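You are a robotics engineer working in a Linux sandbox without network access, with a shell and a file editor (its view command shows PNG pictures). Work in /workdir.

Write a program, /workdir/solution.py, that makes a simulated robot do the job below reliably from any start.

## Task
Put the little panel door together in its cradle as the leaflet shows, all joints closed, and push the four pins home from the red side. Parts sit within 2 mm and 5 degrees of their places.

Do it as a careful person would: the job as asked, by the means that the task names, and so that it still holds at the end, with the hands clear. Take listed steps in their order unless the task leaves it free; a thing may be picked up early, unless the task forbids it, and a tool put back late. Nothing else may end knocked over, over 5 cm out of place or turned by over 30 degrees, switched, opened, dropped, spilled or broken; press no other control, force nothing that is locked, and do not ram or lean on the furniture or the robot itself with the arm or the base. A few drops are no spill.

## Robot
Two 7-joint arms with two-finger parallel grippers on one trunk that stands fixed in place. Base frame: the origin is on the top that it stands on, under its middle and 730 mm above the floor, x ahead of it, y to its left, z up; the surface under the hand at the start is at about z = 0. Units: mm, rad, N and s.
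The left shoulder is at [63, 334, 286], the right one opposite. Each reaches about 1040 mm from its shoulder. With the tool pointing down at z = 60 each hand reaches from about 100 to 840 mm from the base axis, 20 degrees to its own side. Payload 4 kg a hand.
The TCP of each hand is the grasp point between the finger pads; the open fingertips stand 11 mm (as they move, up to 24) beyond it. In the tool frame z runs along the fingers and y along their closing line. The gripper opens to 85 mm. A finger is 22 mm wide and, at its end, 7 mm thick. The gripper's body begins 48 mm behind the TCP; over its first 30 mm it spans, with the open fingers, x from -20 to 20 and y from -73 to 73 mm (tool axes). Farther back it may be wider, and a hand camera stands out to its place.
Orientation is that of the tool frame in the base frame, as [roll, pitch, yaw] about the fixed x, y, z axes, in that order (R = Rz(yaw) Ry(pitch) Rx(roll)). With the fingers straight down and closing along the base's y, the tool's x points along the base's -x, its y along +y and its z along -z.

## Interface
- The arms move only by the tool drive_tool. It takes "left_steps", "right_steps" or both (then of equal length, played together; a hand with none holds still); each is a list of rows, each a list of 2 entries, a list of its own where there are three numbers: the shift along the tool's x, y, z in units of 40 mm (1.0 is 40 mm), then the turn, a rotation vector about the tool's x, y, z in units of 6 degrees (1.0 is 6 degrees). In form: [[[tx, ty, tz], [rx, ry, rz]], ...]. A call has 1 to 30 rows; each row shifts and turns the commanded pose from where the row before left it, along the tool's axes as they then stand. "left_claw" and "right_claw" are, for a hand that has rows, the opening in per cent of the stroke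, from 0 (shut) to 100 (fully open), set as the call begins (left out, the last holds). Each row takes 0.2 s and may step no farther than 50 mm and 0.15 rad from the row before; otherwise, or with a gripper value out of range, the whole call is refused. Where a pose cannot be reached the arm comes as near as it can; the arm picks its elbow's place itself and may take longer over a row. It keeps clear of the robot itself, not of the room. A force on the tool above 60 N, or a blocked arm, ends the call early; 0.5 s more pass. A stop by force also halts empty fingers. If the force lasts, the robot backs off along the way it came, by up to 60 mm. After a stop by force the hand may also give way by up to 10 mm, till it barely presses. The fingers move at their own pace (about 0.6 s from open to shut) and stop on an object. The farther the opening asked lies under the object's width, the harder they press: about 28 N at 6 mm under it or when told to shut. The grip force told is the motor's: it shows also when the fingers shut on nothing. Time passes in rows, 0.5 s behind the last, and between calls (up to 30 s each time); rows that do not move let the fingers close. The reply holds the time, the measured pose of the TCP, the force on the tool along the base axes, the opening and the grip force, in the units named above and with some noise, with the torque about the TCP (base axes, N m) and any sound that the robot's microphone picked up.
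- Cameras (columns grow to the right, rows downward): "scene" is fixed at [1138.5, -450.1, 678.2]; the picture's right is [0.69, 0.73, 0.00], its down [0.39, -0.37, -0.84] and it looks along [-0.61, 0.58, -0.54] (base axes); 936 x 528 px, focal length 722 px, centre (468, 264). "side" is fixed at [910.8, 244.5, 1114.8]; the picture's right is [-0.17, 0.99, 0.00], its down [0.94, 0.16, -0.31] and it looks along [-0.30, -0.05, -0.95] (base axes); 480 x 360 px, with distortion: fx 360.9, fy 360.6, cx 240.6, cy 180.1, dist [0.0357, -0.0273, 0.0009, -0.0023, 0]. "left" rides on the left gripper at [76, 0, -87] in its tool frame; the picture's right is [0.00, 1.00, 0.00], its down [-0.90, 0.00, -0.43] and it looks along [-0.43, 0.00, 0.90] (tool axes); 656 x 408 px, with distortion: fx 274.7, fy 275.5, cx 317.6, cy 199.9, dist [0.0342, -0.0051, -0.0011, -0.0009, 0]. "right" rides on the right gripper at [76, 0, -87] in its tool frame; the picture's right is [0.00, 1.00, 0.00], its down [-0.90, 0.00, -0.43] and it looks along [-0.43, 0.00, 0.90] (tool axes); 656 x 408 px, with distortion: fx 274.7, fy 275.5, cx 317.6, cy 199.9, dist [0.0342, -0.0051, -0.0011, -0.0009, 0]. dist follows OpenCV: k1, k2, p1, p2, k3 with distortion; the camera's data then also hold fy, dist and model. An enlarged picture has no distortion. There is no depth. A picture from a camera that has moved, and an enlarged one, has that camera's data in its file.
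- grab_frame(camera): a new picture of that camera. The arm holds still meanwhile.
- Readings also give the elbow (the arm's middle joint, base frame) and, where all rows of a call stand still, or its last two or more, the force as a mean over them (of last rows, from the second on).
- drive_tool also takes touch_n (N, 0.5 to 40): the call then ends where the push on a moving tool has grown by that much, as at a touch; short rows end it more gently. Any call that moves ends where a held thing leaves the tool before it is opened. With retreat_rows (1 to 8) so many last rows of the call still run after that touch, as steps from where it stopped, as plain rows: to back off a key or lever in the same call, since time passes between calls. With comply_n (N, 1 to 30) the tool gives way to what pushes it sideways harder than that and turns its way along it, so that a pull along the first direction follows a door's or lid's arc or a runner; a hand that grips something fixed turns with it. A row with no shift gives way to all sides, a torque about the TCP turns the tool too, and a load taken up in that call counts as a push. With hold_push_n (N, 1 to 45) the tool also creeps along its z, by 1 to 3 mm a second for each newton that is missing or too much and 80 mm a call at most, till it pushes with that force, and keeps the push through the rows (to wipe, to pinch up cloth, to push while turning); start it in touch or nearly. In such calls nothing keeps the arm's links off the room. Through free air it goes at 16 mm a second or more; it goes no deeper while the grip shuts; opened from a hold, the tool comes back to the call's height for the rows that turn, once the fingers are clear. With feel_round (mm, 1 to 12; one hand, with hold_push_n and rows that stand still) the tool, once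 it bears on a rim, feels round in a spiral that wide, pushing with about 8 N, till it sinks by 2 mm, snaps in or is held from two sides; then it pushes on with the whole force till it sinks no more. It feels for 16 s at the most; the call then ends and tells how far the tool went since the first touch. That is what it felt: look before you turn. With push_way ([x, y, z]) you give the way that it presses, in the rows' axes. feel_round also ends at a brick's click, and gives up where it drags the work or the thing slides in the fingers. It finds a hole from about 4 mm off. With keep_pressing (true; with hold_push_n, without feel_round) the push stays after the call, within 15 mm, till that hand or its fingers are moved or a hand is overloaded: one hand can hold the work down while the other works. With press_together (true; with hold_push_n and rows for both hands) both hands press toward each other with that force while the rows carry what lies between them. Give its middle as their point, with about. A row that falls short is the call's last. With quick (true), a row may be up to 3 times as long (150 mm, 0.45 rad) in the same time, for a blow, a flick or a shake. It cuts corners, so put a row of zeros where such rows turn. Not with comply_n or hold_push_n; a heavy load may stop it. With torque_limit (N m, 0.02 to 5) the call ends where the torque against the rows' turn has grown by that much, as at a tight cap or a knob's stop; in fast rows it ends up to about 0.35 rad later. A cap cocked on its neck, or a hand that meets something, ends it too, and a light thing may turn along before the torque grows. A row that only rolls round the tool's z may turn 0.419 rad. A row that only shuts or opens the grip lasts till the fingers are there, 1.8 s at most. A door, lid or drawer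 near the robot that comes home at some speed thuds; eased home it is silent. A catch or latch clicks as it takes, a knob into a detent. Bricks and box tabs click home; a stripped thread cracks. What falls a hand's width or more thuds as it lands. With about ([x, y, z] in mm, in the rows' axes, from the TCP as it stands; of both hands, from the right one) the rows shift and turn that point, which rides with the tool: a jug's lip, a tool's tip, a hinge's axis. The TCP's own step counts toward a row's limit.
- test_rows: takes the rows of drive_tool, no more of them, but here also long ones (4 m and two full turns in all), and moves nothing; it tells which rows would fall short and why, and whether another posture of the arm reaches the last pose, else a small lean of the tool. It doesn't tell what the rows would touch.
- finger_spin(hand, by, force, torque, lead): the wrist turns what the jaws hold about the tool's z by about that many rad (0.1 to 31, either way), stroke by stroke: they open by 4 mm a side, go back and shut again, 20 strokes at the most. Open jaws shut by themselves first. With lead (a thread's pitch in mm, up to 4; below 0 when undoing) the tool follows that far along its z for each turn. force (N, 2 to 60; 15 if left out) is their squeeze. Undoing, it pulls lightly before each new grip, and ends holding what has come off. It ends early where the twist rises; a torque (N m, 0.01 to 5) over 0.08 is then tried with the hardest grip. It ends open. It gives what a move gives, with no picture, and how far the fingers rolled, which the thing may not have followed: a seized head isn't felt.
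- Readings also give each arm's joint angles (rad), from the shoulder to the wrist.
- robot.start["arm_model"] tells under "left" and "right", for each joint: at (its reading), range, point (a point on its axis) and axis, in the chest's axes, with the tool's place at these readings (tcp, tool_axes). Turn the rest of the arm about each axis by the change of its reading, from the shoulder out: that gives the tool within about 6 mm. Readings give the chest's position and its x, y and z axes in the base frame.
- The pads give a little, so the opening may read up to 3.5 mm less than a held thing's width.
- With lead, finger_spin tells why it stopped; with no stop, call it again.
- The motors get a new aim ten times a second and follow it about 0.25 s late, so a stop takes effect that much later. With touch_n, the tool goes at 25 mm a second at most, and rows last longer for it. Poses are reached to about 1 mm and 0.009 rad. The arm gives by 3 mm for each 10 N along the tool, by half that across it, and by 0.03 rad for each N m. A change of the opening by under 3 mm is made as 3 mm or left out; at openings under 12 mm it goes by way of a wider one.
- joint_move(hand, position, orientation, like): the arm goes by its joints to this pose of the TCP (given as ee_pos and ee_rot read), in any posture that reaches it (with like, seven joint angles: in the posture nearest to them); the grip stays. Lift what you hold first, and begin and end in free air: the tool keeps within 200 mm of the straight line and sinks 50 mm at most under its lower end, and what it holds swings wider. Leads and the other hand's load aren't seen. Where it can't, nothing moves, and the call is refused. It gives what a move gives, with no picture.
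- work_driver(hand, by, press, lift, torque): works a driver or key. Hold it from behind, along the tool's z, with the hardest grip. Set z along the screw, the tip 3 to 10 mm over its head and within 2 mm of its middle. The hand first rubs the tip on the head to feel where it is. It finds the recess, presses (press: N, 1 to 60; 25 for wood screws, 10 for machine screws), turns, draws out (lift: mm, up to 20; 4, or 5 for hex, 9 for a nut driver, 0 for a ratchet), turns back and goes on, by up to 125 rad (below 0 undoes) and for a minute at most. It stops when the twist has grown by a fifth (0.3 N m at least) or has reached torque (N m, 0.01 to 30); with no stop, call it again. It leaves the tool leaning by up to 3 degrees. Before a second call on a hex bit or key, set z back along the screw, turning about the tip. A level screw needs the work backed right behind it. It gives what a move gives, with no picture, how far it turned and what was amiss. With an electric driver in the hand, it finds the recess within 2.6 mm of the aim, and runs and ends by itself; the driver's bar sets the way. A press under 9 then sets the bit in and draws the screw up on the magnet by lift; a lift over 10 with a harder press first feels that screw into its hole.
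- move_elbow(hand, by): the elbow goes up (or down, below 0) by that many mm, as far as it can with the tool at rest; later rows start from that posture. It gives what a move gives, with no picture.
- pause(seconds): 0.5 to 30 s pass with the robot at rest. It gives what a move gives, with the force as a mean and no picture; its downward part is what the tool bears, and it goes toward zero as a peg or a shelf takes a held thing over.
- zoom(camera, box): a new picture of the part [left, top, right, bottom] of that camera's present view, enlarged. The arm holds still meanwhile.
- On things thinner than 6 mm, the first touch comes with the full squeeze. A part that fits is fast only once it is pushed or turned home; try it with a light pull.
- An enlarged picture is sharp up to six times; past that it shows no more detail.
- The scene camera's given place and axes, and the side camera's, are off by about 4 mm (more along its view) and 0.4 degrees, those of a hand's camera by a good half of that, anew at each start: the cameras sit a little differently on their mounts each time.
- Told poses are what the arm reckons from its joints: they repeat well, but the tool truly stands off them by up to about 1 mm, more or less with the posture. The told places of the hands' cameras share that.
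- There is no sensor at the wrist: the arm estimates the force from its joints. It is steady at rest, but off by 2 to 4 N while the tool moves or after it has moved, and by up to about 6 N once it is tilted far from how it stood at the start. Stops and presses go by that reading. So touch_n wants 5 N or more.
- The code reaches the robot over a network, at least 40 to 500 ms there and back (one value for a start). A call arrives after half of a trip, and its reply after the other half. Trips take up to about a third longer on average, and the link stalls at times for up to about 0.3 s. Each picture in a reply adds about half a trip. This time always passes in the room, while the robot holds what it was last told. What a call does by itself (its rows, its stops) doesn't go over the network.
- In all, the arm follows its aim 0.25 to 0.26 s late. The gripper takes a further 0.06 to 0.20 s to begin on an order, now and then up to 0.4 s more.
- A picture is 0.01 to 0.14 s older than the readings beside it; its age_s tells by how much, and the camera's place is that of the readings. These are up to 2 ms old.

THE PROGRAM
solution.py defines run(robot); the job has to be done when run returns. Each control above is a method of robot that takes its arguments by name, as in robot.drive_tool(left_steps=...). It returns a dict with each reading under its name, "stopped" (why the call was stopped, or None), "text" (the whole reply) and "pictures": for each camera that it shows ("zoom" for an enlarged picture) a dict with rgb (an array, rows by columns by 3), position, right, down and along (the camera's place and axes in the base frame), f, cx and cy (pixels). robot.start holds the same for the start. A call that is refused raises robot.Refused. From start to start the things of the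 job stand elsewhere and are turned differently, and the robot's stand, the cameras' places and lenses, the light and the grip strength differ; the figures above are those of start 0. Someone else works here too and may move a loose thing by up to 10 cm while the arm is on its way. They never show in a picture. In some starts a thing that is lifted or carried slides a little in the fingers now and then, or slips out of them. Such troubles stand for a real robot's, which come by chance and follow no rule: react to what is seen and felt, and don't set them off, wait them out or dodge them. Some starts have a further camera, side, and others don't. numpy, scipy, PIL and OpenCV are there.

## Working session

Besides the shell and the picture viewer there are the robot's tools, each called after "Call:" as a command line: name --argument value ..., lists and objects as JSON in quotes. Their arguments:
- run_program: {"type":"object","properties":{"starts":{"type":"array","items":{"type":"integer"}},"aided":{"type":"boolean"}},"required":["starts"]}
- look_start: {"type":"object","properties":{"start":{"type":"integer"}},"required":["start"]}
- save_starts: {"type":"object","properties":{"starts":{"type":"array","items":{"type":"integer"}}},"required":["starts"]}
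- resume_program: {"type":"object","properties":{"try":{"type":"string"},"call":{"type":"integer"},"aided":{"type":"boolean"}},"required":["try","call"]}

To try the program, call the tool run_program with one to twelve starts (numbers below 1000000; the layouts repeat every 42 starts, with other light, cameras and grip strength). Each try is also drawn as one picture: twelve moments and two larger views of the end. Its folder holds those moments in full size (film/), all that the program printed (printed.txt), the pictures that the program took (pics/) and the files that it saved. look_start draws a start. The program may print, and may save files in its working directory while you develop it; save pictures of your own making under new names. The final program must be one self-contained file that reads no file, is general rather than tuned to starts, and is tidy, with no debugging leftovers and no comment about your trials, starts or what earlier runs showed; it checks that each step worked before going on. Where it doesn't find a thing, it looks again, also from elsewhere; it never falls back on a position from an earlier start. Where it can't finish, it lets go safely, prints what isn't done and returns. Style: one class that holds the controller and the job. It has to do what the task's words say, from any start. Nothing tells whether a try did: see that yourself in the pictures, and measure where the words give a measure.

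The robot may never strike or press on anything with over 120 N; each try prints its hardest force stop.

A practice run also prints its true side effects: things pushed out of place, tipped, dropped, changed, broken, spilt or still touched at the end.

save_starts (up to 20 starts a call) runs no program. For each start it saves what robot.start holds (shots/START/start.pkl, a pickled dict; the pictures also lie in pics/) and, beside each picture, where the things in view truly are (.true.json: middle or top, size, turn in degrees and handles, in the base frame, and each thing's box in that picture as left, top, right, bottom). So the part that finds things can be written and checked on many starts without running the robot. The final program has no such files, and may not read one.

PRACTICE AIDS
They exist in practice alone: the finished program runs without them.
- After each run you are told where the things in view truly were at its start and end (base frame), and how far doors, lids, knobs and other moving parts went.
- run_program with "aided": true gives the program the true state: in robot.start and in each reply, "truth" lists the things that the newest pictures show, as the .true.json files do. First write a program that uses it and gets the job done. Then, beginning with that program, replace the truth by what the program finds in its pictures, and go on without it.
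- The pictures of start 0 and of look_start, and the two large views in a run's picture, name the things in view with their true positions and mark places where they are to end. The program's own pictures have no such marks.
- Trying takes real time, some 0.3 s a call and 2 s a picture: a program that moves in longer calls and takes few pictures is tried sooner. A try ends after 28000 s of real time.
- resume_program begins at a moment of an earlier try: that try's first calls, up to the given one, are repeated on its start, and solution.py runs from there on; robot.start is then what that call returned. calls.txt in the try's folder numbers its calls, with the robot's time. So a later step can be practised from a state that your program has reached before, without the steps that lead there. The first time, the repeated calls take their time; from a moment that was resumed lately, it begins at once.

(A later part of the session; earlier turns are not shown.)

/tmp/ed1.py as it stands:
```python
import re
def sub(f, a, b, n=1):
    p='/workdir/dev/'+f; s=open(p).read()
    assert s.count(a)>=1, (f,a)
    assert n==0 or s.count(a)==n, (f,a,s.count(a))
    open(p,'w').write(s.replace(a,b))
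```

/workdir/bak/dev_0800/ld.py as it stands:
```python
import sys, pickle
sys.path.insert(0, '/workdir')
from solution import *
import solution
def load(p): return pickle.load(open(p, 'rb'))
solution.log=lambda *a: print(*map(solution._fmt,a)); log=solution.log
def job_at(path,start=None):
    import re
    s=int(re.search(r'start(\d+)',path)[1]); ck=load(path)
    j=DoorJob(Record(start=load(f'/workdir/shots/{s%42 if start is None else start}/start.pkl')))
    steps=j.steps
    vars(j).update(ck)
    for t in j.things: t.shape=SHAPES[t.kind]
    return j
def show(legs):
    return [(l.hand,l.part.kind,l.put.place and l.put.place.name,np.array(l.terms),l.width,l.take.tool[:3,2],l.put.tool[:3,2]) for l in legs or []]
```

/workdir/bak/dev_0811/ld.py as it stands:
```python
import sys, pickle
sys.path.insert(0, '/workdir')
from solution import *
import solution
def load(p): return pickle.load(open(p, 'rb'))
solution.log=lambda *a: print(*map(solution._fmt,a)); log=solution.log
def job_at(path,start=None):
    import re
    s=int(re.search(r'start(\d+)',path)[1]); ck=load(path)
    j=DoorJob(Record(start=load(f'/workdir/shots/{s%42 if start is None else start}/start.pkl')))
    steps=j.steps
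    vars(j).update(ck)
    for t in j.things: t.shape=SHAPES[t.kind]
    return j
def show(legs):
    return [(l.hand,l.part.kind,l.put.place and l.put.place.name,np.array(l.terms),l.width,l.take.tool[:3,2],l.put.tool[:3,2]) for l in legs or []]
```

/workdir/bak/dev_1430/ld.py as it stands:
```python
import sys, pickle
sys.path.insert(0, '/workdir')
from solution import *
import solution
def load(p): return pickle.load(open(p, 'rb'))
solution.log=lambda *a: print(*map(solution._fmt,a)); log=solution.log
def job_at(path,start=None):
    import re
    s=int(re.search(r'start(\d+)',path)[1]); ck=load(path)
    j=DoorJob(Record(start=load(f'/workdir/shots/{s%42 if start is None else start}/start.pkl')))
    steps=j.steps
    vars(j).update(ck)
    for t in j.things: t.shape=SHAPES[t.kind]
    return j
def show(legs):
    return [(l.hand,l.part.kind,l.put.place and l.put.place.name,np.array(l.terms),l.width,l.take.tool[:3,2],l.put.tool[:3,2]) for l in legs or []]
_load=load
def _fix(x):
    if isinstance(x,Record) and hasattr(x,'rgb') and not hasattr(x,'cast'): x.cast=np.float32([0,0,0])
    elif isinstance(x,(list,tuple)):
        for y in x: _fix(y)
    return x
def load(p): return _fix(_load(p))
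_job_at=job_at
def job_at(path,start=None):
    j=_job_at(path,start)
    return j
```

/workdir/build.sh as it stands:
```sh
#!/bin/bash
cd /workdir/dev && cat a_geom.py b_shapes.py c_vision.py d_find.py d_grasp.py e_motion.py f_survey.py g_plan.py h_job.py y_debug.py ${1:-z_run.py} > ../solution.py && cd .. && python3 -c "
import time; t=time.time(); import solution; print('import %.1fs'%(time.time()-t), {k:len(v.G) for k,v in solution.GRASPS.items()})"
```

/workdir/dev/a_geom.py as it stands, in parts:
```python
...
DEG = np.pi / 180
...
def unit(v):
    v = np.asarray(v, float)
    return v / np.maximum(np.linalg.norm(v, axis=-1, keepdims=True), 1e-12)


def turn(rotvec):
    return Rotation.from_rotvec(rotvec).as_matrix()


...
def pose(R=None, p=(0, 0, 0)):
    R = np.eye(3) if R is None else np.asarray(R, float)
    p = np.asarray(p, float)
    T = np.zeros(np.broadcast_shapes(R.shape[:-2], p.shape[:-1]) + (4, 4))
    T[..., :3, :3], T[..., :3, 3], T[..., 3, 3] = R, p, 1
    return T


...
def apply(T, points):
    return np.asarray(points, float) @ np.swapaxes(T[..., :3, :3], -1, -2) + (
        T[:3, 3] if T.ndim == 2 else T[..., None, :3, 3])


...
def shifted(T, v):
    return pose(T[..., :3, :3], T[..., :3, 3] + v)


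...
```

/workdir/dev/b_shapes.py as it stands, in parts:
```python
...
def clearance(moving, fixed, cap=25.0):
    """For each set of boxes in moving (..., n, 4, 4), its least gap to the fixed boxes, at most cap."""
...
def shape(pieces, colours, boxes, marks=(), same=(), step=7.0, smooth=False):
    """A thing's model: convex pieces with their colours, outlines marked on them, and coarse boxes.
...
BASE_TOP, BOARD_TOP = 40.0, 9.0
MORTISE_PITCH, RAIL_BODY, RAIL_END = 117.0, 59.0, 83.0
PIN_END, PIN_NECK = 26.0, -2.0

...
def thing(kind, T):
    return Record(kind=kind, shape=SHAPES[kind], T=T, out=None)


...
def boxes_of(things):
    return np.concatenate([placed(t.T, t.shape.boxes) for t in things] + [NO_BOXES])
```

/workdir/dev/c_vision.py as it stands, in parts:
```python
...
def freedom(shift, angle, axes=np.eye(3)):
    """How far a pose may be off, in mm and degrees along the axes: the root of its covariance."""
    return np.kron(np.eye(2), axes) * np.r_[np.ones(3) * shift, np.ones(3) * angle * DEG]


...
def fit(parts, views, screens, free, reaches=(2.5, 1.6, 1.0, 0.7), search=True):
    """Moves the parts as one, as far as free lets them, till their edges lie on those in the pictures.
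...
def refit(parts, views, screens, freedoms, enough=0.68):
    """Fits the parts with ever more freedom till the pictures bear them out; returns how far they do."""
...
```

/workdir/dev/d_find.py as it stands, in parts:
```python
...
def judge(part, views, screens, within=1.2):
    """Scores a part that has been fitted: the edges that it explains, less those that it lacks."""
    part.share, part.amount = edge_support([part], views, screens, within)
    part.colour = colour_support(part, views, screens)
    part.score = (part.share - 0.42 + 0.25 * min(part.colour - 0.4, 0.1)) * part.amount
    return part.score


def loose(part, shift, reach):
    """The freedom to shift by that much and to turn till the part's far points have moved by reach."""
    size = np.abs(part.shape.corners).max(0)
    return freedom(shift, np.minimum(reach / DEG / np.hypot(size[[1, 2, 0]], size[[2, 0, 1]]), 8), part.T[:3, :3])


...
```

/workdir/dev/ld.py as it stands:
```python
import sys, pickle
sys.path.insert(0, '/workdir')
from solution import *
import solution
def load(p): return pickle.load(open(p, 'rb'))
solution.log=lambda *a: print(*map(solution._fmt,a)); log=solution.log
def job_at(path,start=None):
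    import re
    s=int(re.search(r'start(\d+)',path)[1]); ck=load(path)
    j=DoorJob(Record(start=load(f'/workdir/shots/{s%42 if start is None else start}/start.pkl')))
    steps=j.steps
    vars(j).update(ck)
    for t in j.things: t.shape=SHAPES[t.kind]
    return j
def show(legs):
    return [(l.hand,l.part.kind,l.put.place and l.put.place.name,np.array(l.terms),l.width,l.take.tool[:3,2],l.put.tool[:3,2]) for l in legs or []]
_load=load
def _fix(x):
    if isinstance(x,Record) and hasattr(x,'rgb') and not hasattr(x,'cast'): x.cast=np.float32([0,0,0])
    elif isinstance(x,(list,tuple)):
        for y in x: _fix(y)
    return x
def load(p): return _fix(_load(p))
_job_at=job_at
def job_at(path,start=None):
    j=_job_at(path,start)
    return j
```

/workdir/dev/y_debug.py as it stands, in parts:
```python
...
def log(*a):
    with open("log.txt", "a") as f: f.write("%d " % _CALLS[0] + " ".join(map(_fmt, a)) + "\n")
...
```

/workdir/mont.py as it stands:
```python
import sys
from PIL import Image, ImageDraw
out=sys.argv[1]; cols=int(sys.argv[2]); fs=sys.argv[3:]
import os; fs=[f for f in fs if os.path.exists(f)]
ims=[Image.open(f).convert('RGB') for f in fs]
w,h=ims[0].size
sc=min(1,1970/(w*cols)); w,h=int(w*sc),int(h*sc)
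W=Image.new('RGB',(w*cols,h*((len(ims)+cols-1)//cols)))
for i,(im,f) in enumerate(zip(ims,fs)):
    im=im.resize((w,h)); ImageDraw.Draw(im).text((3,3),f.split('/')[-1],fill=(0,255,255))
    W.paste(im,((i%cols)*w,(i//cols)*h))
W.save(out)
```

```bash
cd /workdir && grep -v 'identify\|   door\|   scene\|   board' runs/034_start65/log.txt | awk '$1>=400' | cut -c1-190 | awk 'NR<=140' | sed 's/ra\[.*//'
```

```text
402   part [-1.5 -0.1 1.1][-0.0 -1.1 0.8] ((0.87 47.30) (0.91 24.68))
402   room 3.61
403     advance True 0.83 [1.2 0.0 0.6] 14.80
405   part [0.4 -0.3 0.3][0.0 0.3 0.1] ((0.90 46.33) (0.83 21.75))
409     advance True 0.14 [0.3 -0.6 1.2] 14.80
411   depth 9.92 nominal 9.96 0.78 st[0,0,57]/0 st[-1,1,211]/180 pi[116,-24,62]/91 pi[-117,-10,63]/92 
412     advance True 0.57 [0.8 -0.4 0.6] 14.80
414   depth 20.44 nominal 20.26 0.78 st[0,0,57]/0 st[0,1,211]/180 pi[117,-14,63]/91 pi[-117,-10,63]/92 
415     advance True 1.69 [4.9 1.1 -1.3] 14.80
417   depth 23.97 nominal 24.78 0.80 st[0,1,57]/0 st[0,1,211]/180 pi[117,-10,63]/90 pi[-117,-11,63]/92 
421   part [-0.2 0.1 -0.4][-0.7 1.1 -0.3] ((0.89 50.05) (0.82 36.22))
421 RESULT second lower pin 0.86 0.19 ([-0.2 -0.2] [0.3 0.9]) st[0,0,57]/0 st[0,1,211]/180 pi[117,-10,63]/92 pi[-117,-11,63]/92 
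421 CHECKPOINT second lower pin 772.30
421 PLAN first upper pin ((right first upper pin [0.1 0.1 1.4] 15 [-0.5 0.8 -0.5] [-0.5 0.8 -0.2])) 0.80 772.30
425 hover pin [0.8 -0.3 -0.7][-1.7 -1.1 -0.5] 0.83 74.79 0.90
427     advance True 0.34 [3.0 2.5 0.1] 38.20
428 hover pin [-0.2 0.3 -0.7][-0.5 -0.2 -0.3] 0.80 75.89 0.89
432     advance True 0.91 [1.7 1.7 0.1] 38.20
433 closed [-0.3 -0.1 1.0][-0.1 0.1 0.2] 14.80 [2.1 1.8 0.5]
438   part [0.8 -1.5 -0.3][-0.0 -0.2 -0.7] ((0.88 30.60) (0.00 0.00))
438   room 6.66
439     advance True 0.94 [1.4 3.4 -1.1] 14.80
441   part [0.1 0.6 -0.2][-0.0 -0.0 0.0] ((0.89 30.30) (0.00 0.00))
445     advance True 1.15 [1.7 2.8 -1.8] 14.80
447   depth 9.23 nominal 11.08 0.78 st[0,0,57]/0 st[0,3,211]/179 pi[-117,-24,205]/90 pi[117,-11,63]/92 pi[-117,-11,6
448 TRUTH-OFF oak stile [501.0 180.0 211.0] -91.00 177 9.26
448     advance True 0.69 [4.3 3.1 0.4] 14.80
450   depth 10.63 nominal 19.18 0.78 st[0,0,57]/2 st[0,10,211]/177 pi[-117,-16,205]/90 pi[117,-11,63]/91 pi[-117,-10,
451 TRUTH-OFF oak stile [502.0 180.0 211.0] -91.00 177 8.28
453   depth 11.19 nominal 18.51 0.78 st[0,0,57]/1 st[0,9,211]/177 pi[-117,-17,205]/90 pi[117,-11,63]/91 pi[-117,-10,6
454 TRUTH-OFF drawbore pin [534.0 63.0 202.0] 98.00 98 8.57
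457   part [14.0 -0.6 -1.9][-0.1 7.3 -0.6] ((0.86 53.72) (0.78 42.10))
457 RESULT first upper pin 0.83 14.17 ([14.2 13.7] [1.5 5.3]) st[0,0,57]/0 st[1,1,211]/180 pi[-117,-23,202]/98 pi[117,-12,63]/92 pi[-117,-11,63]/92 
460   part [13.4 -0.2 -2.2][2.0 10.0 -0.2] ((0.85 59.91) (0.82 42.12))
460 RESULT first upper pin 0.83 13.76 ([13.8 13.0] [2.3 6.7]) st[0,0,57]/0 st[0,0,211]/180 pi[-117,-24,202]/98 pi[117,-12,63]/92 pi[-117,-11,63]/92 
460 FAILED pin
460 CHECKPOINT first upper pin 835.90
460 PLAN first upper pin ((right first upper pin [0.3 0.0 0.3] 15 [0.0 1.0 0.0] [0.0 1.0 0.0])) 0.80 835.90
463 hover pin [-0.0 0.2 -1.1][-0.0 -1.6 -0.8] 0.92 70.13 0.75
465     advance True 0.35 [4.0 1.8 -2.8] 37.40
466 hover pin [-0.2 -0.7 0.1][-0.0 -0.0 0.2] 0.93 69.66 0.80
470     advance True 1.18 [2.9 1.0 -2.6] 37.40
471 closed [-0.6 -0.8 -0.4][0.2 -0.3 -0.0] 0.00 [3.0 1.5 -1.8]
473 FAILED pin
473 search left [534.0 61.1 0.0] Counter({'pin': 1})
474 TRUTH-OFF drawbore pin [536.0 66.0 201.0] 104.00 104 138.52
488 search left [364.8 80.1 0.3] Counter({'pin': 1})
495 search right [551.6 -118.4 0.4] Counter({'pin': 1})
504 search left [744.7 74.0 0.3] Counter({'pin': 1})
511 search left [557.9 272.6 0.3] Counter({'pin': 1})
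519 search right [361.6 -115.4 0.4] Counter({'pin': 1})
526 found pin [736.7 -184.7 15.0] 0.73 34.63 0.59
526 CHECKPOINT first upper pin 1009.40
526 PLAN first upper pin ((right None [6.0 1.0 0.8] 52 [0.7 0.1 -0.7] [0.0 0.0 -1.0]) (right first upper pin [0.3 0.6 0.3] 15 [0.0 0.0 -1.0] [0.0 1.0 0.0])) 0.80 1009.40
529 hover pin [3.3 -3.4 0.2][0.9 -0.1 -4.8] 0.74 76.53 0.53
531     advance True 0.67 [2.3 -0.8 -0.4] 75.20
532 hover pin [1.6 0.4 0.0][-0.6 0.1 2.8] 0.77 75.73 0.63
536     advance True 1.34 [1.3 0.1 -2.3] 75.20
537 TRUTH-OFF drawbore pin [753.0 -229.0 -703.0] -106.00 167 711.72
537 closed [0.1 0.5 -0.6][0.1 -0.1 0.4] 0.00 [0.8 -0.8 -2.0]
538 TRUTH-OFF drawbore pin [791.0 -239.0 -722.0] -115.00 90 732.66
539 FAILED pin
539 search right [741.6 -187.7 0.0] Counter({'pin': 1})
553 gone pin [746.3 -187.6 7.5]
553 search right [738.2 -317.7 0.4] Counter({'pin': 2})
559 search right [551.7 -118.4 0.3] Counter({'pin': 2})
565 search right [548.2 -314.4 0.4] Counter({'pin': 2})
571 search left [745.1 74.1 0.2] Counter({'pin': 2})
578 search left [555.2 77.5 0.2] Counter({'pin': 2})
584 POSTURE left 0.18 [0.6 -0.0 0.3 0.8 -0.1 1.4 -0.4] [0.4 -0.0 0.1 0.8 -0.1 1.4 -0.4] time: 1145.1 left_ee_pos: [512.4, 157.3, 741.1] left_ee_rot: [2.602, -0.836, 0.271] left_ft_force: [-0
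586 search right [361.7 -115.1 0.3] Counter({'pin': 2})
594 search right [358.2 -311.0 0.4] Counter({'pin': 2})
602 search left [748.6 270.0 0.2] Counter({'pin': 2})
609 search left [365.2 80.8 0.2] Counter({'pin': 2})
616 search left [558.6 273.4 0.2] Counter({'pin': 2})
624 search left [368.7 276.8 0.2] Counter({'pin': 2})
632 search left [752.1 465.9 0.1] Counter({'pin': 2})
639 search left [562.1 469.3 0.1] Counter({'pin': 2})
645 search left [372.1 472.7 0.1] Counter({'pin': 2})
650 POSTURE left 0.13 [1.8 -0.1 1.3 2.0 0.3 1.6 -0.2] [1.7 -0.1 1.2 2.0 0.3 1.6 -0.1] time: 1354.3 left_ee_pos: [253.7, 325.5, 309.3] left_ee_rot: [-2.864, 0.37, -0.344] left_ft_force: [0.7,
652 search left [755.6 661.8 0.0] Counter({'pin': 2})
657 search left [565.6 665.2 0.0] Counter({'pin': 2})
664 search left [375.6 668.6 0.0] Counter({'pin': 2})
670 CHECKPOINT first upper pin 1406.30
670 search right [551.1 -149.5 0.0] Counter({'pin': 2})
681 search right [548.6 -312.1 0.2] Counter({'pin': 2})
688 search right [741.6 -120.0 0.1] Counter({'pin': 2})
692 search right [361.7 -114.0 0.1] Counter({'pin': 2})
697 POSTURE right 0.49 [1.6 0.0 1.4 2.0 -0.4 1.0 -1.4] [1.2 0.0 1.0 2.0 -0.4 1.0 -1.4] time: 1478.4 left_ee_pos: [400.4, 589.9, 420.5] left_ee_rot: [3.138, 0.004, -1.566] left_ft_force: [1.5
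699 search left [554.7 78.1 0.1] Counter({'pin': 2})
708 search right [738.6 -315.1 0.2] Counter({'pin': 2})
716 search right [358.6 -309.1 0.2] Counter({'pin': 2})
723 search left [744.7 75.1 0.1] Counter({'pin': 2})
730 search left [364.7 81.1 0.1] Counter({'pin': 2})
737 search left [557.8 273.2 0.1] Counter({'pin': 2})
745 search left [367.8 276.2 0.1] Counter({'pin': 2})
753 search left [747.8 270.2 0.1] Counter({'pin': 2})
760 search left [560.8 468.3 0.1] Counter({'pin': 2})
766 search left [750.8 465.4 0.1] Counter({'pin': 2})
772 search left [370.9 471.3 0.1] Counter({'pin': 2})
779 search left [563.9 663.4 0.1] Counter({'pin': 2})
786 search left [753.9 660.5 0.1] Counter({'pin': 2})
790 search left [373.9 666.4 0.1] Counter({'pin': 2})
799 END 1808.50 st[0,0,57]/0 st[0,0,211]/180 pi[-114,-26,201]/104 pi[117,-12,63]/92 pi[-117,-11,63]/92 
```

```bash
cd /workdir && sed -n 1,45p dev/d_find.py; sed -n '/^def find_pins/,$p' dev/d_find.py; grep -n "^def " dev/d_find.py dev/c_vision.py
```

```text
# ---------------------------------------------------------------- finding things

@cached
def colour_maps(view):
    """For each colour, how well each pixel agrees with it, from -1 to 1."""
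    _, warm, yellow = np.moveaxis(tones(view, 1.0), -1, 0)
    agree, table = np.zeros((7,) + warm.shape, np.float32), np.percentile(warm, 60)
    agree[OAK] = np.minimum((yellow - 0.13) / 0.06, (warm - 0.3) / 0.1)
    agree[OAK] = np.where(view.rgb[..., 1] > 215, np.maximum(agree[OAK], (yellow - 0.02) / 0.06), agree[OAK])
    agree[BEECH] = np.maximum(np.minimum((yellow - 0.02) / 0.08, (warm - 0.2) / 0.15), (view.rgb[..., 1] - 235.0) / 15)
    agree[GREY] = (table - 0.2 - warm) / 0.1
    agree[PAPER] = 0.45    # it takes the colour of whatever light falls on it
    agree[RED] = np.minimum((-0.2 - yellow) / 0.08, (-0.25 * warm - yellow) / 0.08)
    agree[WALNUT] = np.minimum((0.05 - yellow) / 0.06, (warm - 0.2) / 0.15)
    return np.tanh(agree)


@cached
def edge_maps(view, blur):
    """For each of twelve directions, how much nearer each pixel is to such an edge than those round it."""
    image = tones(view, 0.8) * np.float32([1, 0.7, 0.7])
    gx, gy = cv2.Sobel(image, -1, 1, 0) / 4, cv2.Sobel(image, -1, 0, 1) / 4
    xx, xy, yy = (gx * gx).sum(-1), (gx * gy).sum(-1), (gy * gy).sum(-1)
    angle, strength = 0.5 * np.arctan2(2 * xy, xx - yy), np.sqrt(np.hypot(2 * xy, xx - yy))
    ridge = cv2.Canny(*(np.int16(1000 * strength * f(angle)) for f in (np.cos, np.sin)), 30, 50, L2gradient=True) > 0
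    sure = ridge * strength ** 2 / (strength ** 2 + 0.09 ** 2)
    maps = []
    for k in range(12):
        edges = np.float32(sure * np.exp(-(wrap(2 * angle - k * np.pi / 6) / 0.5) ** 2))
        near = np.minimum(cv2.GaussianBlur(edges, (0, 0), blur) * 2.5 * blur, 1)
        maps.append(np.float16(near - cv2.blur(near, (31, 31))))
    return np.array(maps)


def on_edges(view, uv, run, blur=1.5):
    direction = np.rint(np.arctan2(run[..., 1], run[..., 0]) * 12 / np.pi + 6).astype(int) % 12
    return edge_maps(view, blur)[(direction, *pixels(view, uv))] * in_frame(view, uv)


@cached
def segments(view):
    """The straight edges of a view, as the pixels at their ends, the longest first."""
    image, detector = tones(view, 0.5), cv2.createLineSegmentDetector(quant=1.5)
def find_pins(count, views, known, centre):
    """Up to count pins, lying or standing, that are not among the known things."""
    form, heads, found = SHAPES["pin"], red_heads(views, known, centre), []
    yaw = np.arange(24) * 15 * DEG
    turns = np.concatenate([frame(turn(yaw[:, None] * Z) @ (np.cos(tip) * X + np.sin(tip) * Z), Z) for tip in (0, 0.3)]
                           + [[np.eye(3), turn(np.pi * X)]])
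    poses = (pose(turns, heads[:, None]) @ pose(p=(0, 0, -12))).reshape(-1, 4, 4)
    scores = rough_scores(form, poses, views, 60)
    for _ in range(count + 4):
        screens = np.concatenate([ROOM[:1], boxes_of(known + found)])
        free = clearance(placed(poses, form.boxes), screens, 1) > -7
        poses, scores = poses[free], scores[free]
        if len(found) == count or not len(poses):
            break
        near = np.linalg.norm(apply(poses, [12 * Z])[:, 0] - apply(poses[scores.argmax()], 12 * Z), axis=1) < 14
        tried = []
        for i in np.nonzero(near)[0][np.argsort(-scores[near])]:
            if len(tried) < 5 and all(poses[i, :3, 2] @ other.T[:3, 2] < 0.9 for other in tried):
                tried.append(thing("pin", poses[i]))
        for part, shift in product(tried, (3, 1.5)):
            fit([part], views, screens, loose(part, shift, shift), (2, 1.3))
            judge(part, views, screens)
        best, poses, scores = max(tried, key=lambda part: part.score), poses[~near], scores[~near]
        red_enough = 0.55 if best.T[2, 3] > BASE_TOP else 0.25
        if best.share > 0.58 and best.colour > red_enough and best.amount > 30 and clearance(boxes_of([best]), screens) > -6:
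            found.append(best)
    return found


def find_panels(board, views, known):
    """The panels in the board's stands that are not among the known things."""
    found, screens = [], boxes_of(known)
    for at in PANEL_STANDS:
        panel = thing("panel", board.T @ pose(p=at) @ PANEL_IN_STAND)
        if clearance(boxes_of([panel]), boxes_of([t for t in known if t.kind == "panel"])) > 0:
            fit([panel], views, screens, freedom(1, (2, 1, 1), panel.T[:3, :3]))
            judge(panel, views, screens)
            log("panel", panel.share, panel.amount, panel.colour)
            if panel.share > 0.48 and panel.colour > -0.2 and panel.amount > 30:
                found.append(panel)
    return found
dev/d_find.py:6:def colour_maps(view):
dev/d_find.py:21:def edge_maps(view, blur):
dev/d_find.py:37:def on_edges(view, uv, run, blur=1.5):
dev/d_find.py:43:def segments(view):
dev/d_find.py:53:def segments_beside(view, colour, most):
dev/d_find.py:63:def rough_scores(form, poses, views, count=70, blur=1.5):
dev/d_find.py:89:def colour_support(part, views, screens):
dev/d_find.py:100:def distinct(form, poses, scores, most, gap):
dev/d_find.py:120:def find_standing(kind, views, known):
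dev/d_find.py:147:def lines_in_space(views, colour, centre, radius, screens, most):
dev/d_find.py:186:def poses_on_lines(form, edge, lines, views):
dev/d_find.py:202:def variants(part):
dev/d_find.py:211:def judge(part, views, screens, within=1.2):
dev/d_find.py:219:def loose(part, shift, reach):
dev/d_find.py:225:def best_variant(part, views, screens):
dev/d_find.py:234:def tones_on(part, view, screens, rows, normal):
dev/d_find.py:248:def groove_sign(part, views, screens, face, along):
dev/d_find.py:259:def hole_sign(part, views, screens):
dev/d_find.py:272:def identify(part, views, screens):
dev/d_find.py:286:def revise(part, variant):
dev/d_find.py:294:def hidden_support(part, views, known):
dev/d_find.py:302:def find_wooden(kind, count, views, known, centre, radius):
dev/d_find.py:333:def red_spots(view):
dev/d_find.py:342:def red_heads(views, known, centre):
dev/d_find.py:363:def find_pins(count, views, known, centre):
dev/d_find.py:392:def find_panels(board, views, known):
dev/c_vision.py:9:def camera_pose(picture):
dev/c_vision.py:14:def tones_of(rgb):
dev/c_vision.py:19:def cast_of(picture):
dev/c_vision.py:24:def view_of(picture, mount_fix, cast, fingers):
dev/c_vision.py:30:def cached(work):
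dev/c_vision.py:39:def project(view, points):
dev/c_vision.py:45:def rays(view, uv):
dev/c_vision.py:49:def in_frame(view, uv, margin=4):
dev/c_vision.py:55:def pixels(view, uv):
dev/c_vision.py:62:def tones(view, blur):
dev/c_vision.py:66:def box_planes(boxes):
dev/c_vision.py:73:def blocked(points, eye, planes):
dev/c_vision.py:82:def in_sight(view, part, local, screens, wanted):
dev/c_vision.py:90:def outline(view, part, screens):
dev/c_vision.py:107:def contrast(line, reach):
dev/c_vision.py:120:def peaks_of(strength):
dev/c_vision.py:126:def nearest_edges(line, reach):
dev/c_vision.py:137:def outlines(views, parts, screens):
dev/c_vision.py:146:def nudge(parts, step):
dev/c_vision.py:153:def nudged(T, step):
dev/c_vision.py:157:def step_to(A, B):
dev/c_vision.py:161:def freedom(shift, angle, axes=np.eye(3)):
dev/c_vision.py:166:def snap(parts, views, screens, free):
dev/c_vision.py:191:def fit(parts, views, screens, free, reaches=(2.5, 1.6, 1.0, 0.7), search=True):
dev/c_vision.py:210:def calibrate(part, views, screens):
dev/c_vision.py:228:def edge_support(parts, views, screens, within=0.8, grace=0.1):
dev/c_vision.py:244:def refit(parts, views, screens, freedoms, enough=0.68):
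```

```bash
cd /workdir/runs/034_start52 && python3 ../../mont.py /tmp/m.jpg 2 o_460_hover.jpg o_463_hover.jpg o_473_own.jpg o_513_own.jpg && sed -n '/^def colour_support/,/^def distinct/p;/^def variants/,/^def tones_on/p;/^def red_spots/,/^def find_pins/p' ../../dev/d_find.py; sed -n '/^def edge_support/,$p' ../../dev/c_vision.py
```

```text
def colour_support(part, views, screens):
    """How well the part's faces have their colours in the pictures, from -1 to 1."""
    form, agree = part.shape, [np.zeros(1)]
    for view in views:
        toward = unit(apply(inverse(part.T), view.T[:3, 3]) - form.spots)
        keep = in_sight(view, part, form.spots, screens, (toward * form.spot_normals).sum(1) > 0.25)
        uv = project(view, apply(part.T, form.spots[keep]))[0]
        agree.append(colour_maps(view)[(form.spot_colours[keep], *pixels(view, uv))])
    return np.concatenate(agree).mean()


def distinct(form, poses, scores, most, gap):
def variants(part):
    """What the part might also be, as far as its outer size tells."""
    if part.kind == "panel":
        return [thing("panel", part.T)]
    if part.kind == "stile":
        return [thing("stile", part.T @ pose(turn(angle * X))) for angle in (0, np.pi)]
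    return [thing("centre rail", part.T)] + [thing("end rail", part.T @ pose(turn(angle * Z))) for angle in (0, np.pi)]


def judge(part, views, screens, within=1.2):
    """Scores a part that has been fitted: the edges that it explains, less those that it lacks."""
    part.share, part.amount = edge_support([part], views, screens, within)
    part.colour = colour_support(part, views, screens)
    part.score = (part.share - 0.42 + 0.25 * min(part.colour - 0.4, 0.1)) * part.amount
    return part.score


def loose(part, shift, reach):
    """The freedom to shift by that much and to turn till the part's far points have moved by reach."""
    size = np.abs(part.shape.corners).max(0)
    return freedom(shift, np.minimum(reach / DEG / np.hypot(size[[1, 2, 0]], size[[2, 0, 1]]), 8), part.T[:3, :3])


def best_variant(part, views, screens):
    """Makes the part the variant that fits best."""
    options = variants(part)
    for option in options:
        fit([option], views, screens, loose(option, 1.5, 1.5), (1.5, 1.0))
        judge(option, views, screens)
    vars(part).update(vars(max(options, key=lambda option: option.score)))


def tones_on(part, view, screens, rows, normal):
def red_spots(view):
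    """The middles and areas, in pixels, of the view's red patches."""
    _, warm, yellow = np.moveaxis(tones(view, 1.0), -1, 0)
    red = (warm - yellow) / 2
    mask = np.uint8((yellow < np.median(yellow) - 0.25) & (red > 0.4) & (yellow < -0.4 * red))
    _, _, stats, middles = cv2.connectedComponentsWithStats(cv2.morphologyEx(mask, cv2.MORPH_OPEN, np.ones((3, 3))))
    return middles[1:], stats[1:, cv2.CC_STAT_AREA]


def red_heads(views, known, centre):
    """Points round centre where a pin's head may be: at red patches of its size, and all over the cradle's red label."""
    def reddest(points, most):
        points = points[~inside(box_planes(grown(boxes_of(known), 2)), points)]
        votes = sum((colour_maps(view)[RED][pixels(view, uv)] + 0.5) * in_frame(view, uv)
                    for view in views for uv in project(view, points)[:1])
        order = np.argsort(-votes)
        return points[order[(votes[order] > 0.5) & (np.linalg.norm(points[order] - centre, axis=1) < 450)][:most]]

    heads = [np.zeros((0, 3))]
    for view, height in product(views, (7.5, 16.5, 38, 47)):
        middles, areas = red_spots(view)
        look = rays(view, middles)
        far = (height - view.T[2, 3]) / np.minimum(look[:, 2], -1e-3)
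        size = areas * (far / view.f) ** 2 * np.abs(look @ view.T[:3, 2]) ** 3
        heads.append((view.T[:3, 3] + look * far[:, None])[(size > 70) & (size < 1100) & (far < 800)])
    cradle = next(t for t in known if t.kind == "cradle")
    label = apply(cradle.T, list(product(range(-145, 146, 5), range(-68, -29, 5), [47.5])))
    return np.r_[reddest(np.concatenate(heads), 60), reddest(label, 300)]


def find_pins(count, views, known, centre):
def edge_support(parts, views, screens, within=0.8, grace=0.1):
    """The share of the parts' outline that lies on edges in the pictures, and how much outline shows.

    Long edges would also fit a part that has moved along them, so the share is at most grace above that of the others.
    """
    found, total = np.zeros((2, 2))
    for line in outlines(views, parts, screens):
        offset, sure, _ = nearest_edges(line, within)
        lengthwise = parts[0].T[:3, np.ptp(parts[0].shape.corners, axis=0).argmax()]
        weights = np.array([line.weight, line.weight * np.minimum((2.5 * line.shift @ lengthwise / line.scale) ** 2, 1)])
        found += weights @ (sure * np.exp(-0.5 * (offset / np.maximum(within * line.scale, 0.9)) ** 2))
        total += weights.sum(1)
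    share = found[0] / max(total[0], 1e-6)
    return min(share, (found[1] + 3 * share) / (total[1] + 3) + grace), total[0]


def refit(parts, views, screens, freedoms, enough=0.68):
    """Fits the parts with ever more freedom till the pictures bear them out; returns how far they do."""
    best, seen = 0.0, parts
    for free in freedoms:
        tried = [thing(part.kind, part.T) for part in parts]
        fit(tried, views, screens, free)
        share = edge_support(tried, views, screens)[0]
        if share > best + 0.04:
            best, seen = share, tried
        if best > enough:
            break
    for part, other in zip(parts, seen if best > DOUBTFUL else parts):
        part.T = other.T
    return best
```

View /tmp/m.jpg

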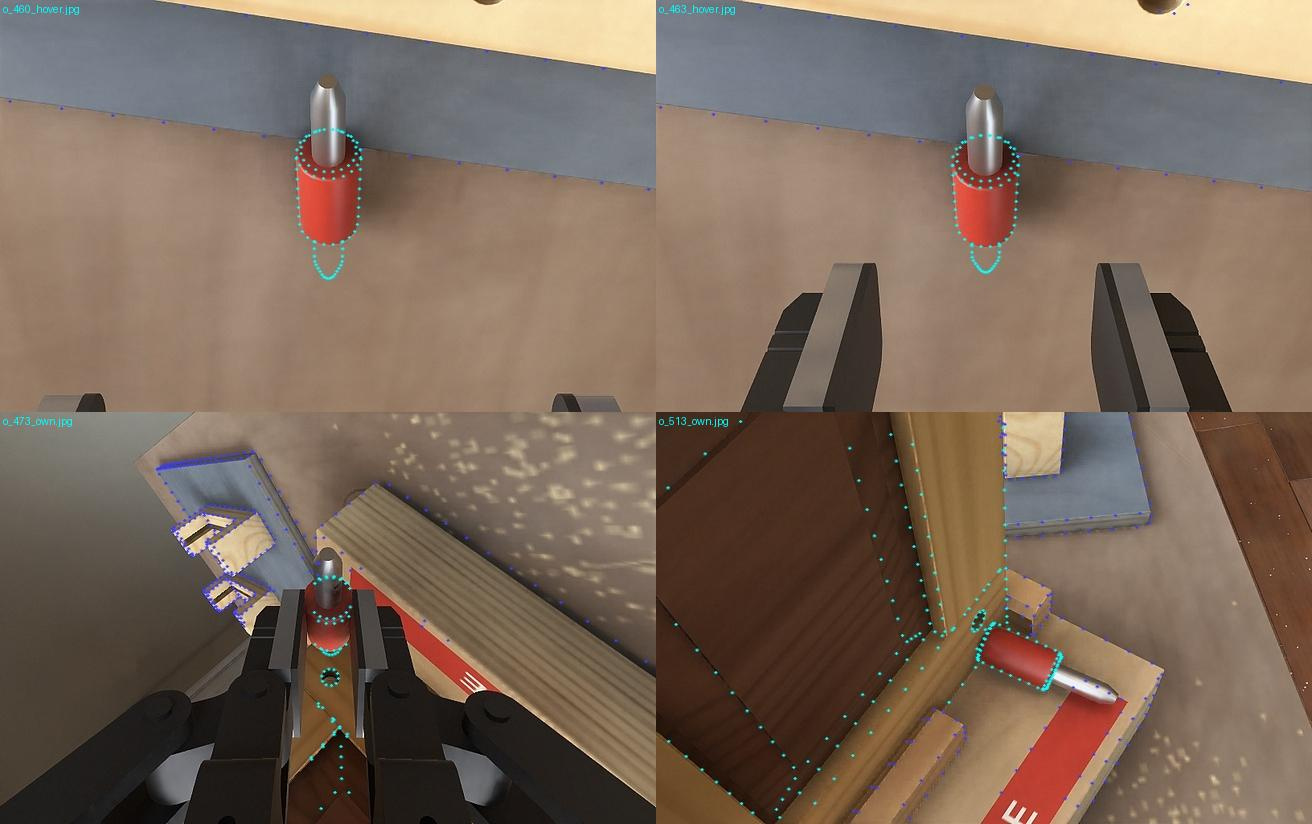

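```bash
cd /workdir && python3 - <<'E'
exec(open('/tmp/ed1.py').read())
sub('b_shapes.py','PIN_END, PIN_NECK = 26.0, -2.0','PIN_END, PIN_NECK, PIN_HEAD = 26.0, -2.0, 12 * Z')
sub('d_find.py','''def find_pins(count, views, known, centre):''','''def best_pin(poses, views, screens):
    """The pin that fits best, starting from these poses."""
    tried = [thing("pin", T) for T in poses]
    for part, shift in product(tried, (3, 1.5)):
        fit([part], views, screens, loose(part, shift, shift), (2, 1.3))
        judge(part, views, screens)
    return max(tried, key=lambda part: part.score)


def reversed_pin(pin, views, screens):
    """The best fit of the pin with its shaft at the other end of its head."""
    head, across = apply(pin.T, PIN_HEAD), unit(np.cross(Z + 0.01 * X, pin.T[:3, 2]))
    return best_pin(pose(turn(np.outer(np.pi + np.r_[0, 0.4, -0.4], across)), head) @ shifted(pin.T, -head), views, screens)


def find_pins(count, views, known, centre):''')
sub('d_find.py','''Z) for tip in (0, 0.3)]
                           + [[np.eye(3), turn(np.pi * X)]])
    poses = (pose(turns, heads[:, None]) @ pose(p=(0, 0, -12))).reshape(-1, 4, 4)''','''Z)
                            for tip in (0, 0.3, -0.4)] + [[np.eye(3), turn(np.pi * X)]])
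    poses = (pose(turns, heads[:, None]) @ pose(p=-PIN_HEAD)).reshape(-1, 4, 4)''')
sub('d_find.py','''        near = np.linalg.norm(apply(poses, [12 * Z])[:, 0] - apply(poses[scores.argmax()], 12 * Z), axis=1) < 14
        tried = []
        for i in np.nonzero(near)[0][np.argsort(-scores[near])]:
            if len(tried) < 5 and all(poses[i, :3, 2] @ other.T[:3, 2] < 0.9 for other in tried):
                tried.append(thing("pin", poses[i]))
        for part, shift in product(tried, (3, 1.5)):
            fit([part], views, screens, loose(part, shift, shift), (2, 1.3))
            judge(part, views, screens)
        best, poses, scores = max(tried, key=lambda part: part.score), poses[~near], scores[~near]
        red_enough = 0.55 if best.T[2, 3] > BASE_TOP else 0.25
        if best.share > 0.58 and best.colour > red_enough and best.amount > 30 and clearance(boxes_of([best]), screens) > -6:
            found.append(best)
''','''        near = np.linalg.norm(apply(poses, [PIN_HEAD])[:, 0] - apply(poses[scores.argmax()], PIN_HEAD), axis=1) < 14
        starts = []
        for T in poses[near][np.argsort(-scores[near])]:
            if len(starts) < 5 and all(T[:3, 2] @ other[:3, 2] < 0.9 for other in starts):
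                starts.append(T)
        best, poses, scores = best_pin(starts, views, screens), poses[~near], scores[~near]
        best = max(best, reversed_pin(best, views, screens), key=lambda part: part.score)
        core = np.linspace(4, 20, 5)[:, None] * Z
        alone = all(np.linalg.norm(apply(best.T, core) - apply(other.T, core)[:, None], axis=-1).min() > 12
                    for other in known + found if other.kind == "pin")
        if (best.share > 0.58 and best.colour > (0.55 if best.T[2, 3] > BASE_TOP else 0.25) and best.amount > 30
                and alone and clearance(boxes_of([best]), screens) > -6):
            found.append(best)
''')
E
./build.sh; cd dev; cat > fl.py <<'E'
from ld import *
import glob,time
rows=[]
for p in sorted(glob.glob('/workdir/runs/034_start*/hover_*.pkl')):
    views,kind,T,screens=load(p)
    if kind!='pin': continue
    part=thing(kind,T); angle=min(1/DEG/part.shape.radius,3)
    share=refit([part],views,screens,[freedom((s,s,0.7),(angle,angle,s*angle)) for s in (2,5)],0.65)
    t0=time.time(); judge(part,views,screens); r=reversed_pin(part,views,screens)
    rows.append((r.score-part.score,p[14:],share,part.share,part.amount,part.score,r.share,r.amount,r.score,time.time()-t0))
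for r in sorted(rows)[-14:]: log(*r)
print(len(rows))
E
time python3 fl.py
```

```text
import 2.8s {'stile': 752, 'end rail': 1092, 'centre rail': 546, 'panel': 104, 'pin': 712}
-9.22 034_start67/hover_390.pkl 0.85 0.86 77.64 36.05 0.68 93.35 26.83 0.13
-9.06 034_start59/hover_374.pkl 0.83 0.85 84.59 38.17 0.70 95.32 29.11 0.06
-7.95 034_start62/hover_661.pkl 0.84 0.85 81.22 36.99 0.69 98.33 29.05 0.06
-7.78 034_start50/hover_544.pkl 0.82 0.84 80.72 35.85 0.69 95.96 28.07 0.22
-7.48 034_start57/hover_629.pkl 0.88 0.90 69.63 35.29 0.74 79.58 27.82 0.12
-7.00 034_start60/hover_342.pkl 0.78 0.82 75.44 32.02 0.66 93.69 25.02 0.06
-6.93 034_start60/hover_392.pkl 0.81 0.83 75.77 32.98 0.67 93.75 26.05 0.06
-4.76 034_start64/hover_601.pkl 0.66 0.70 63.82 16.36 0.62 68.50 11.60 0.11
-4.10 034_start59/hover_377.pkl 0.82 0.84 79.25 35.24 0.71 98.16 31.14 0.06
-3.23 034_start65/hover_466.pkl 0.93 0.94 69.66 38.29 0.86 79.30 35.07 0.11
-3.12 034_start65/hover_463.pkl 0.92 0.94 70.13 37.88 0.83 80.27 34.76 0.11
25.67 034_start58/hover_478.pkl 0.06 0.01 88.58 -59.68 0.22 68.81 -34.00 0.11
25.87 034_start52/hover_460.pkl 0.62 0.66 79.05 21.33 0.90 94.03 47.19 0.13
26.35 034_start52/hover_463.pkl 0.64 0.66 79.01 21.27 0.90 94.30 47.62 0.13
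134
real	0m21.424s
user	0m33.996s
sys	0m1.274s
```

```bash
cd /workdir/dev && cat > fl2.py <<'E'
from ld import *
import glob,time
rows=[]
for p in sorted(glob.glob('/workdir/runs/034_start*/sight_*.pkl')):
    views,kind,T,others,tool,freedoms=load(p)
    if kind!='pin': continue
    screens=boxes_of([thing(*o) for o in others])
    part=thing(kind,T); held=np.linalg.norm(T[:3,3]-tool[:3,3])<45
    share=refit([part],views,screens,freedoms,0.8)
    t0=time.time(); judge(part,views,screens); r=reversed_pin(part,views,screens)
    rows.append((r.score-part.score,p[14:],held,len(freedoms),share,part.share,part.amount,part.score,r.share,r.amount,r.score,time.time()-t0))
for r in sorted(rows)[-22:]: log(*r)
print(len(rows))
E
time python3 fl2.py; cat rg.py
```

```text
0.22 034_start67/sight_574.pkl False 3 0.88 0.92 86.16 45.05 0.80 111.98 45.27 0.24
0.47 034_start67/sight_524.pkl False 3 0.86 0.88 34.87 16.99 0.74 51.00 17.47 0.19
0.50 034_start50/sight_480.pkl True 2 0.70 0.80 29.30 10.70 0.64 55.77 11.20 0.22
0.58 034_start57/sight_443.pkl True 2 0.81 0.85 34.47 15.63 0.72 56.35 16.21 0.16
0.73 034_start57/sight_406.pkl True 2 0.86 0.89 30.28 14.85 0.79 44.67 15.58 0.39
0.88 034_start67/sight_590.pkl False 3 0.86 0.90 86.93 43.76 0.78 114.49 44.64 0.24
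0.92 034_start67/sight_612.pkl False 3 0.84 0.88 81.74 39.93 0.76 113.34 40.86 0.11
1.35 034_start57/sight_440.pkl True 2 0.83 0.86 35.16 16.28 0.77 51.61 17.63 0.17
1.53 034_start57/sight_595.pkl False 3 0.65 0.75 90.51 32.44 0.71 108.69 33.97 0.20
1.59 034_start67/sight_586.pkl False 3 0.86 0.90 35.52 18.04 0.80 47.97 19.63 0.21
1.94 034_start57/sight_403.pkl True 2 0.85 0.88 30.15 14.74 0.79 46.02 16.68 0.26
2.04 034_start50/sight_563.pkl True 2 0.88 0.90 29.86 12.74 0.73 46.91 14.78 0.16
2.28 034_start50/sight_560.pkl True 2 0.75 0.79 29.51 10.36 0.68 45.55 12.64 0.15
2.33 034_start67/sight_602.pkl False 3 0.84 0.86 35.56 16.60 0.78 48.57 18.93 0.09
2.78 034_start52/sight_510.pkl False 3 0.59 0.69 21.74 5.65 0.93 15.68 8.43 0.24
3.95 034_start52/sight_573.pkl False 3 0.79 0.84 48.50 21.45 0.74 76.07 25.40 0.18
8.51 034_start52/sight_473.pkl True 2 0.71 0.78 32.58 12.61 0.84 51.13 21.12 0.20
11.08 034_start52/sight_476.pkl True 2 0.73 0.76 30.71 11.25 0.90 46.46 22.32 0.19
11.27 034_start57/sight_678.pkl False 3 0.44 0.36 62.46 -8.74 0.48 95.71 2.53 0.52
12.44 034_start52/sight_496.pkl False 3 0.46 0.53 84.48 -15.47 0.52 108.70 -3.03 0.27
28.08 034_start52/sight_513.pkl False 3 0.73 0.78 82.03 31.48 0.91 115.75 59.56 0.22
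33.34 034_start52/sight_499.pkl False 3 0.49 0.55 85.91 7.71 0.78 114.44 41.05 0.23
257
from ld import *
import glob,time
solution.log=lambda *a:None
for d in sorted(glob.glob('/workdir/runs/03[012]_*'))[int(sys.argv[1])::2]:
    cks=sorted(glob.glob(d+'/ck_*.pkl'),key=lambda f:int(f.split('_')[-1][:-4]))
    if not cks or '031_start44' in d: continue
    ref=load(cks[0])['things']; out=[]
    for f,kind,n,bk in zip(sorted(glob.glob(d+'/board_*.pkl')),('stile','end rail'),(2,3),('stile board','rail board')):
        vs,th=load(f); known=[thing(*t) for t in th]; b=[t for t in known if t.kind==bk][0]
        if n==3: P=find_panels(b,vs,known); known+=P; out.append('P'+','.join('%.2f'%p.share for p in P))
        F=find_wooden(kind,n,vs,known,b.T[:3,3],450)
        for p in F: out.append('%.2f/%.0f'%(p.share,min(apart(p.T,r.T)[0] for r in ref if family(r.kind)==family(kind))))
        if len(F)<n: out.append('MISSING '+kind)
        if n==2:
            known+=F; F=find_pins(4,vs,known,b.T[:3,3]); out.append('pins %d %.2f'%(len(F),min([p.share for p in F]+[1])))
    print(d[-11:],*out,'| was searched' if any(int(g.split('_')[-1][:-4])<int(cks[0].split('_')[-1][:-4]) for g in glob.glob(d+'/search_*')) else '',flush=True)
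real	1m17.691s
user	1m51.192s
sys	0m2.967s
```

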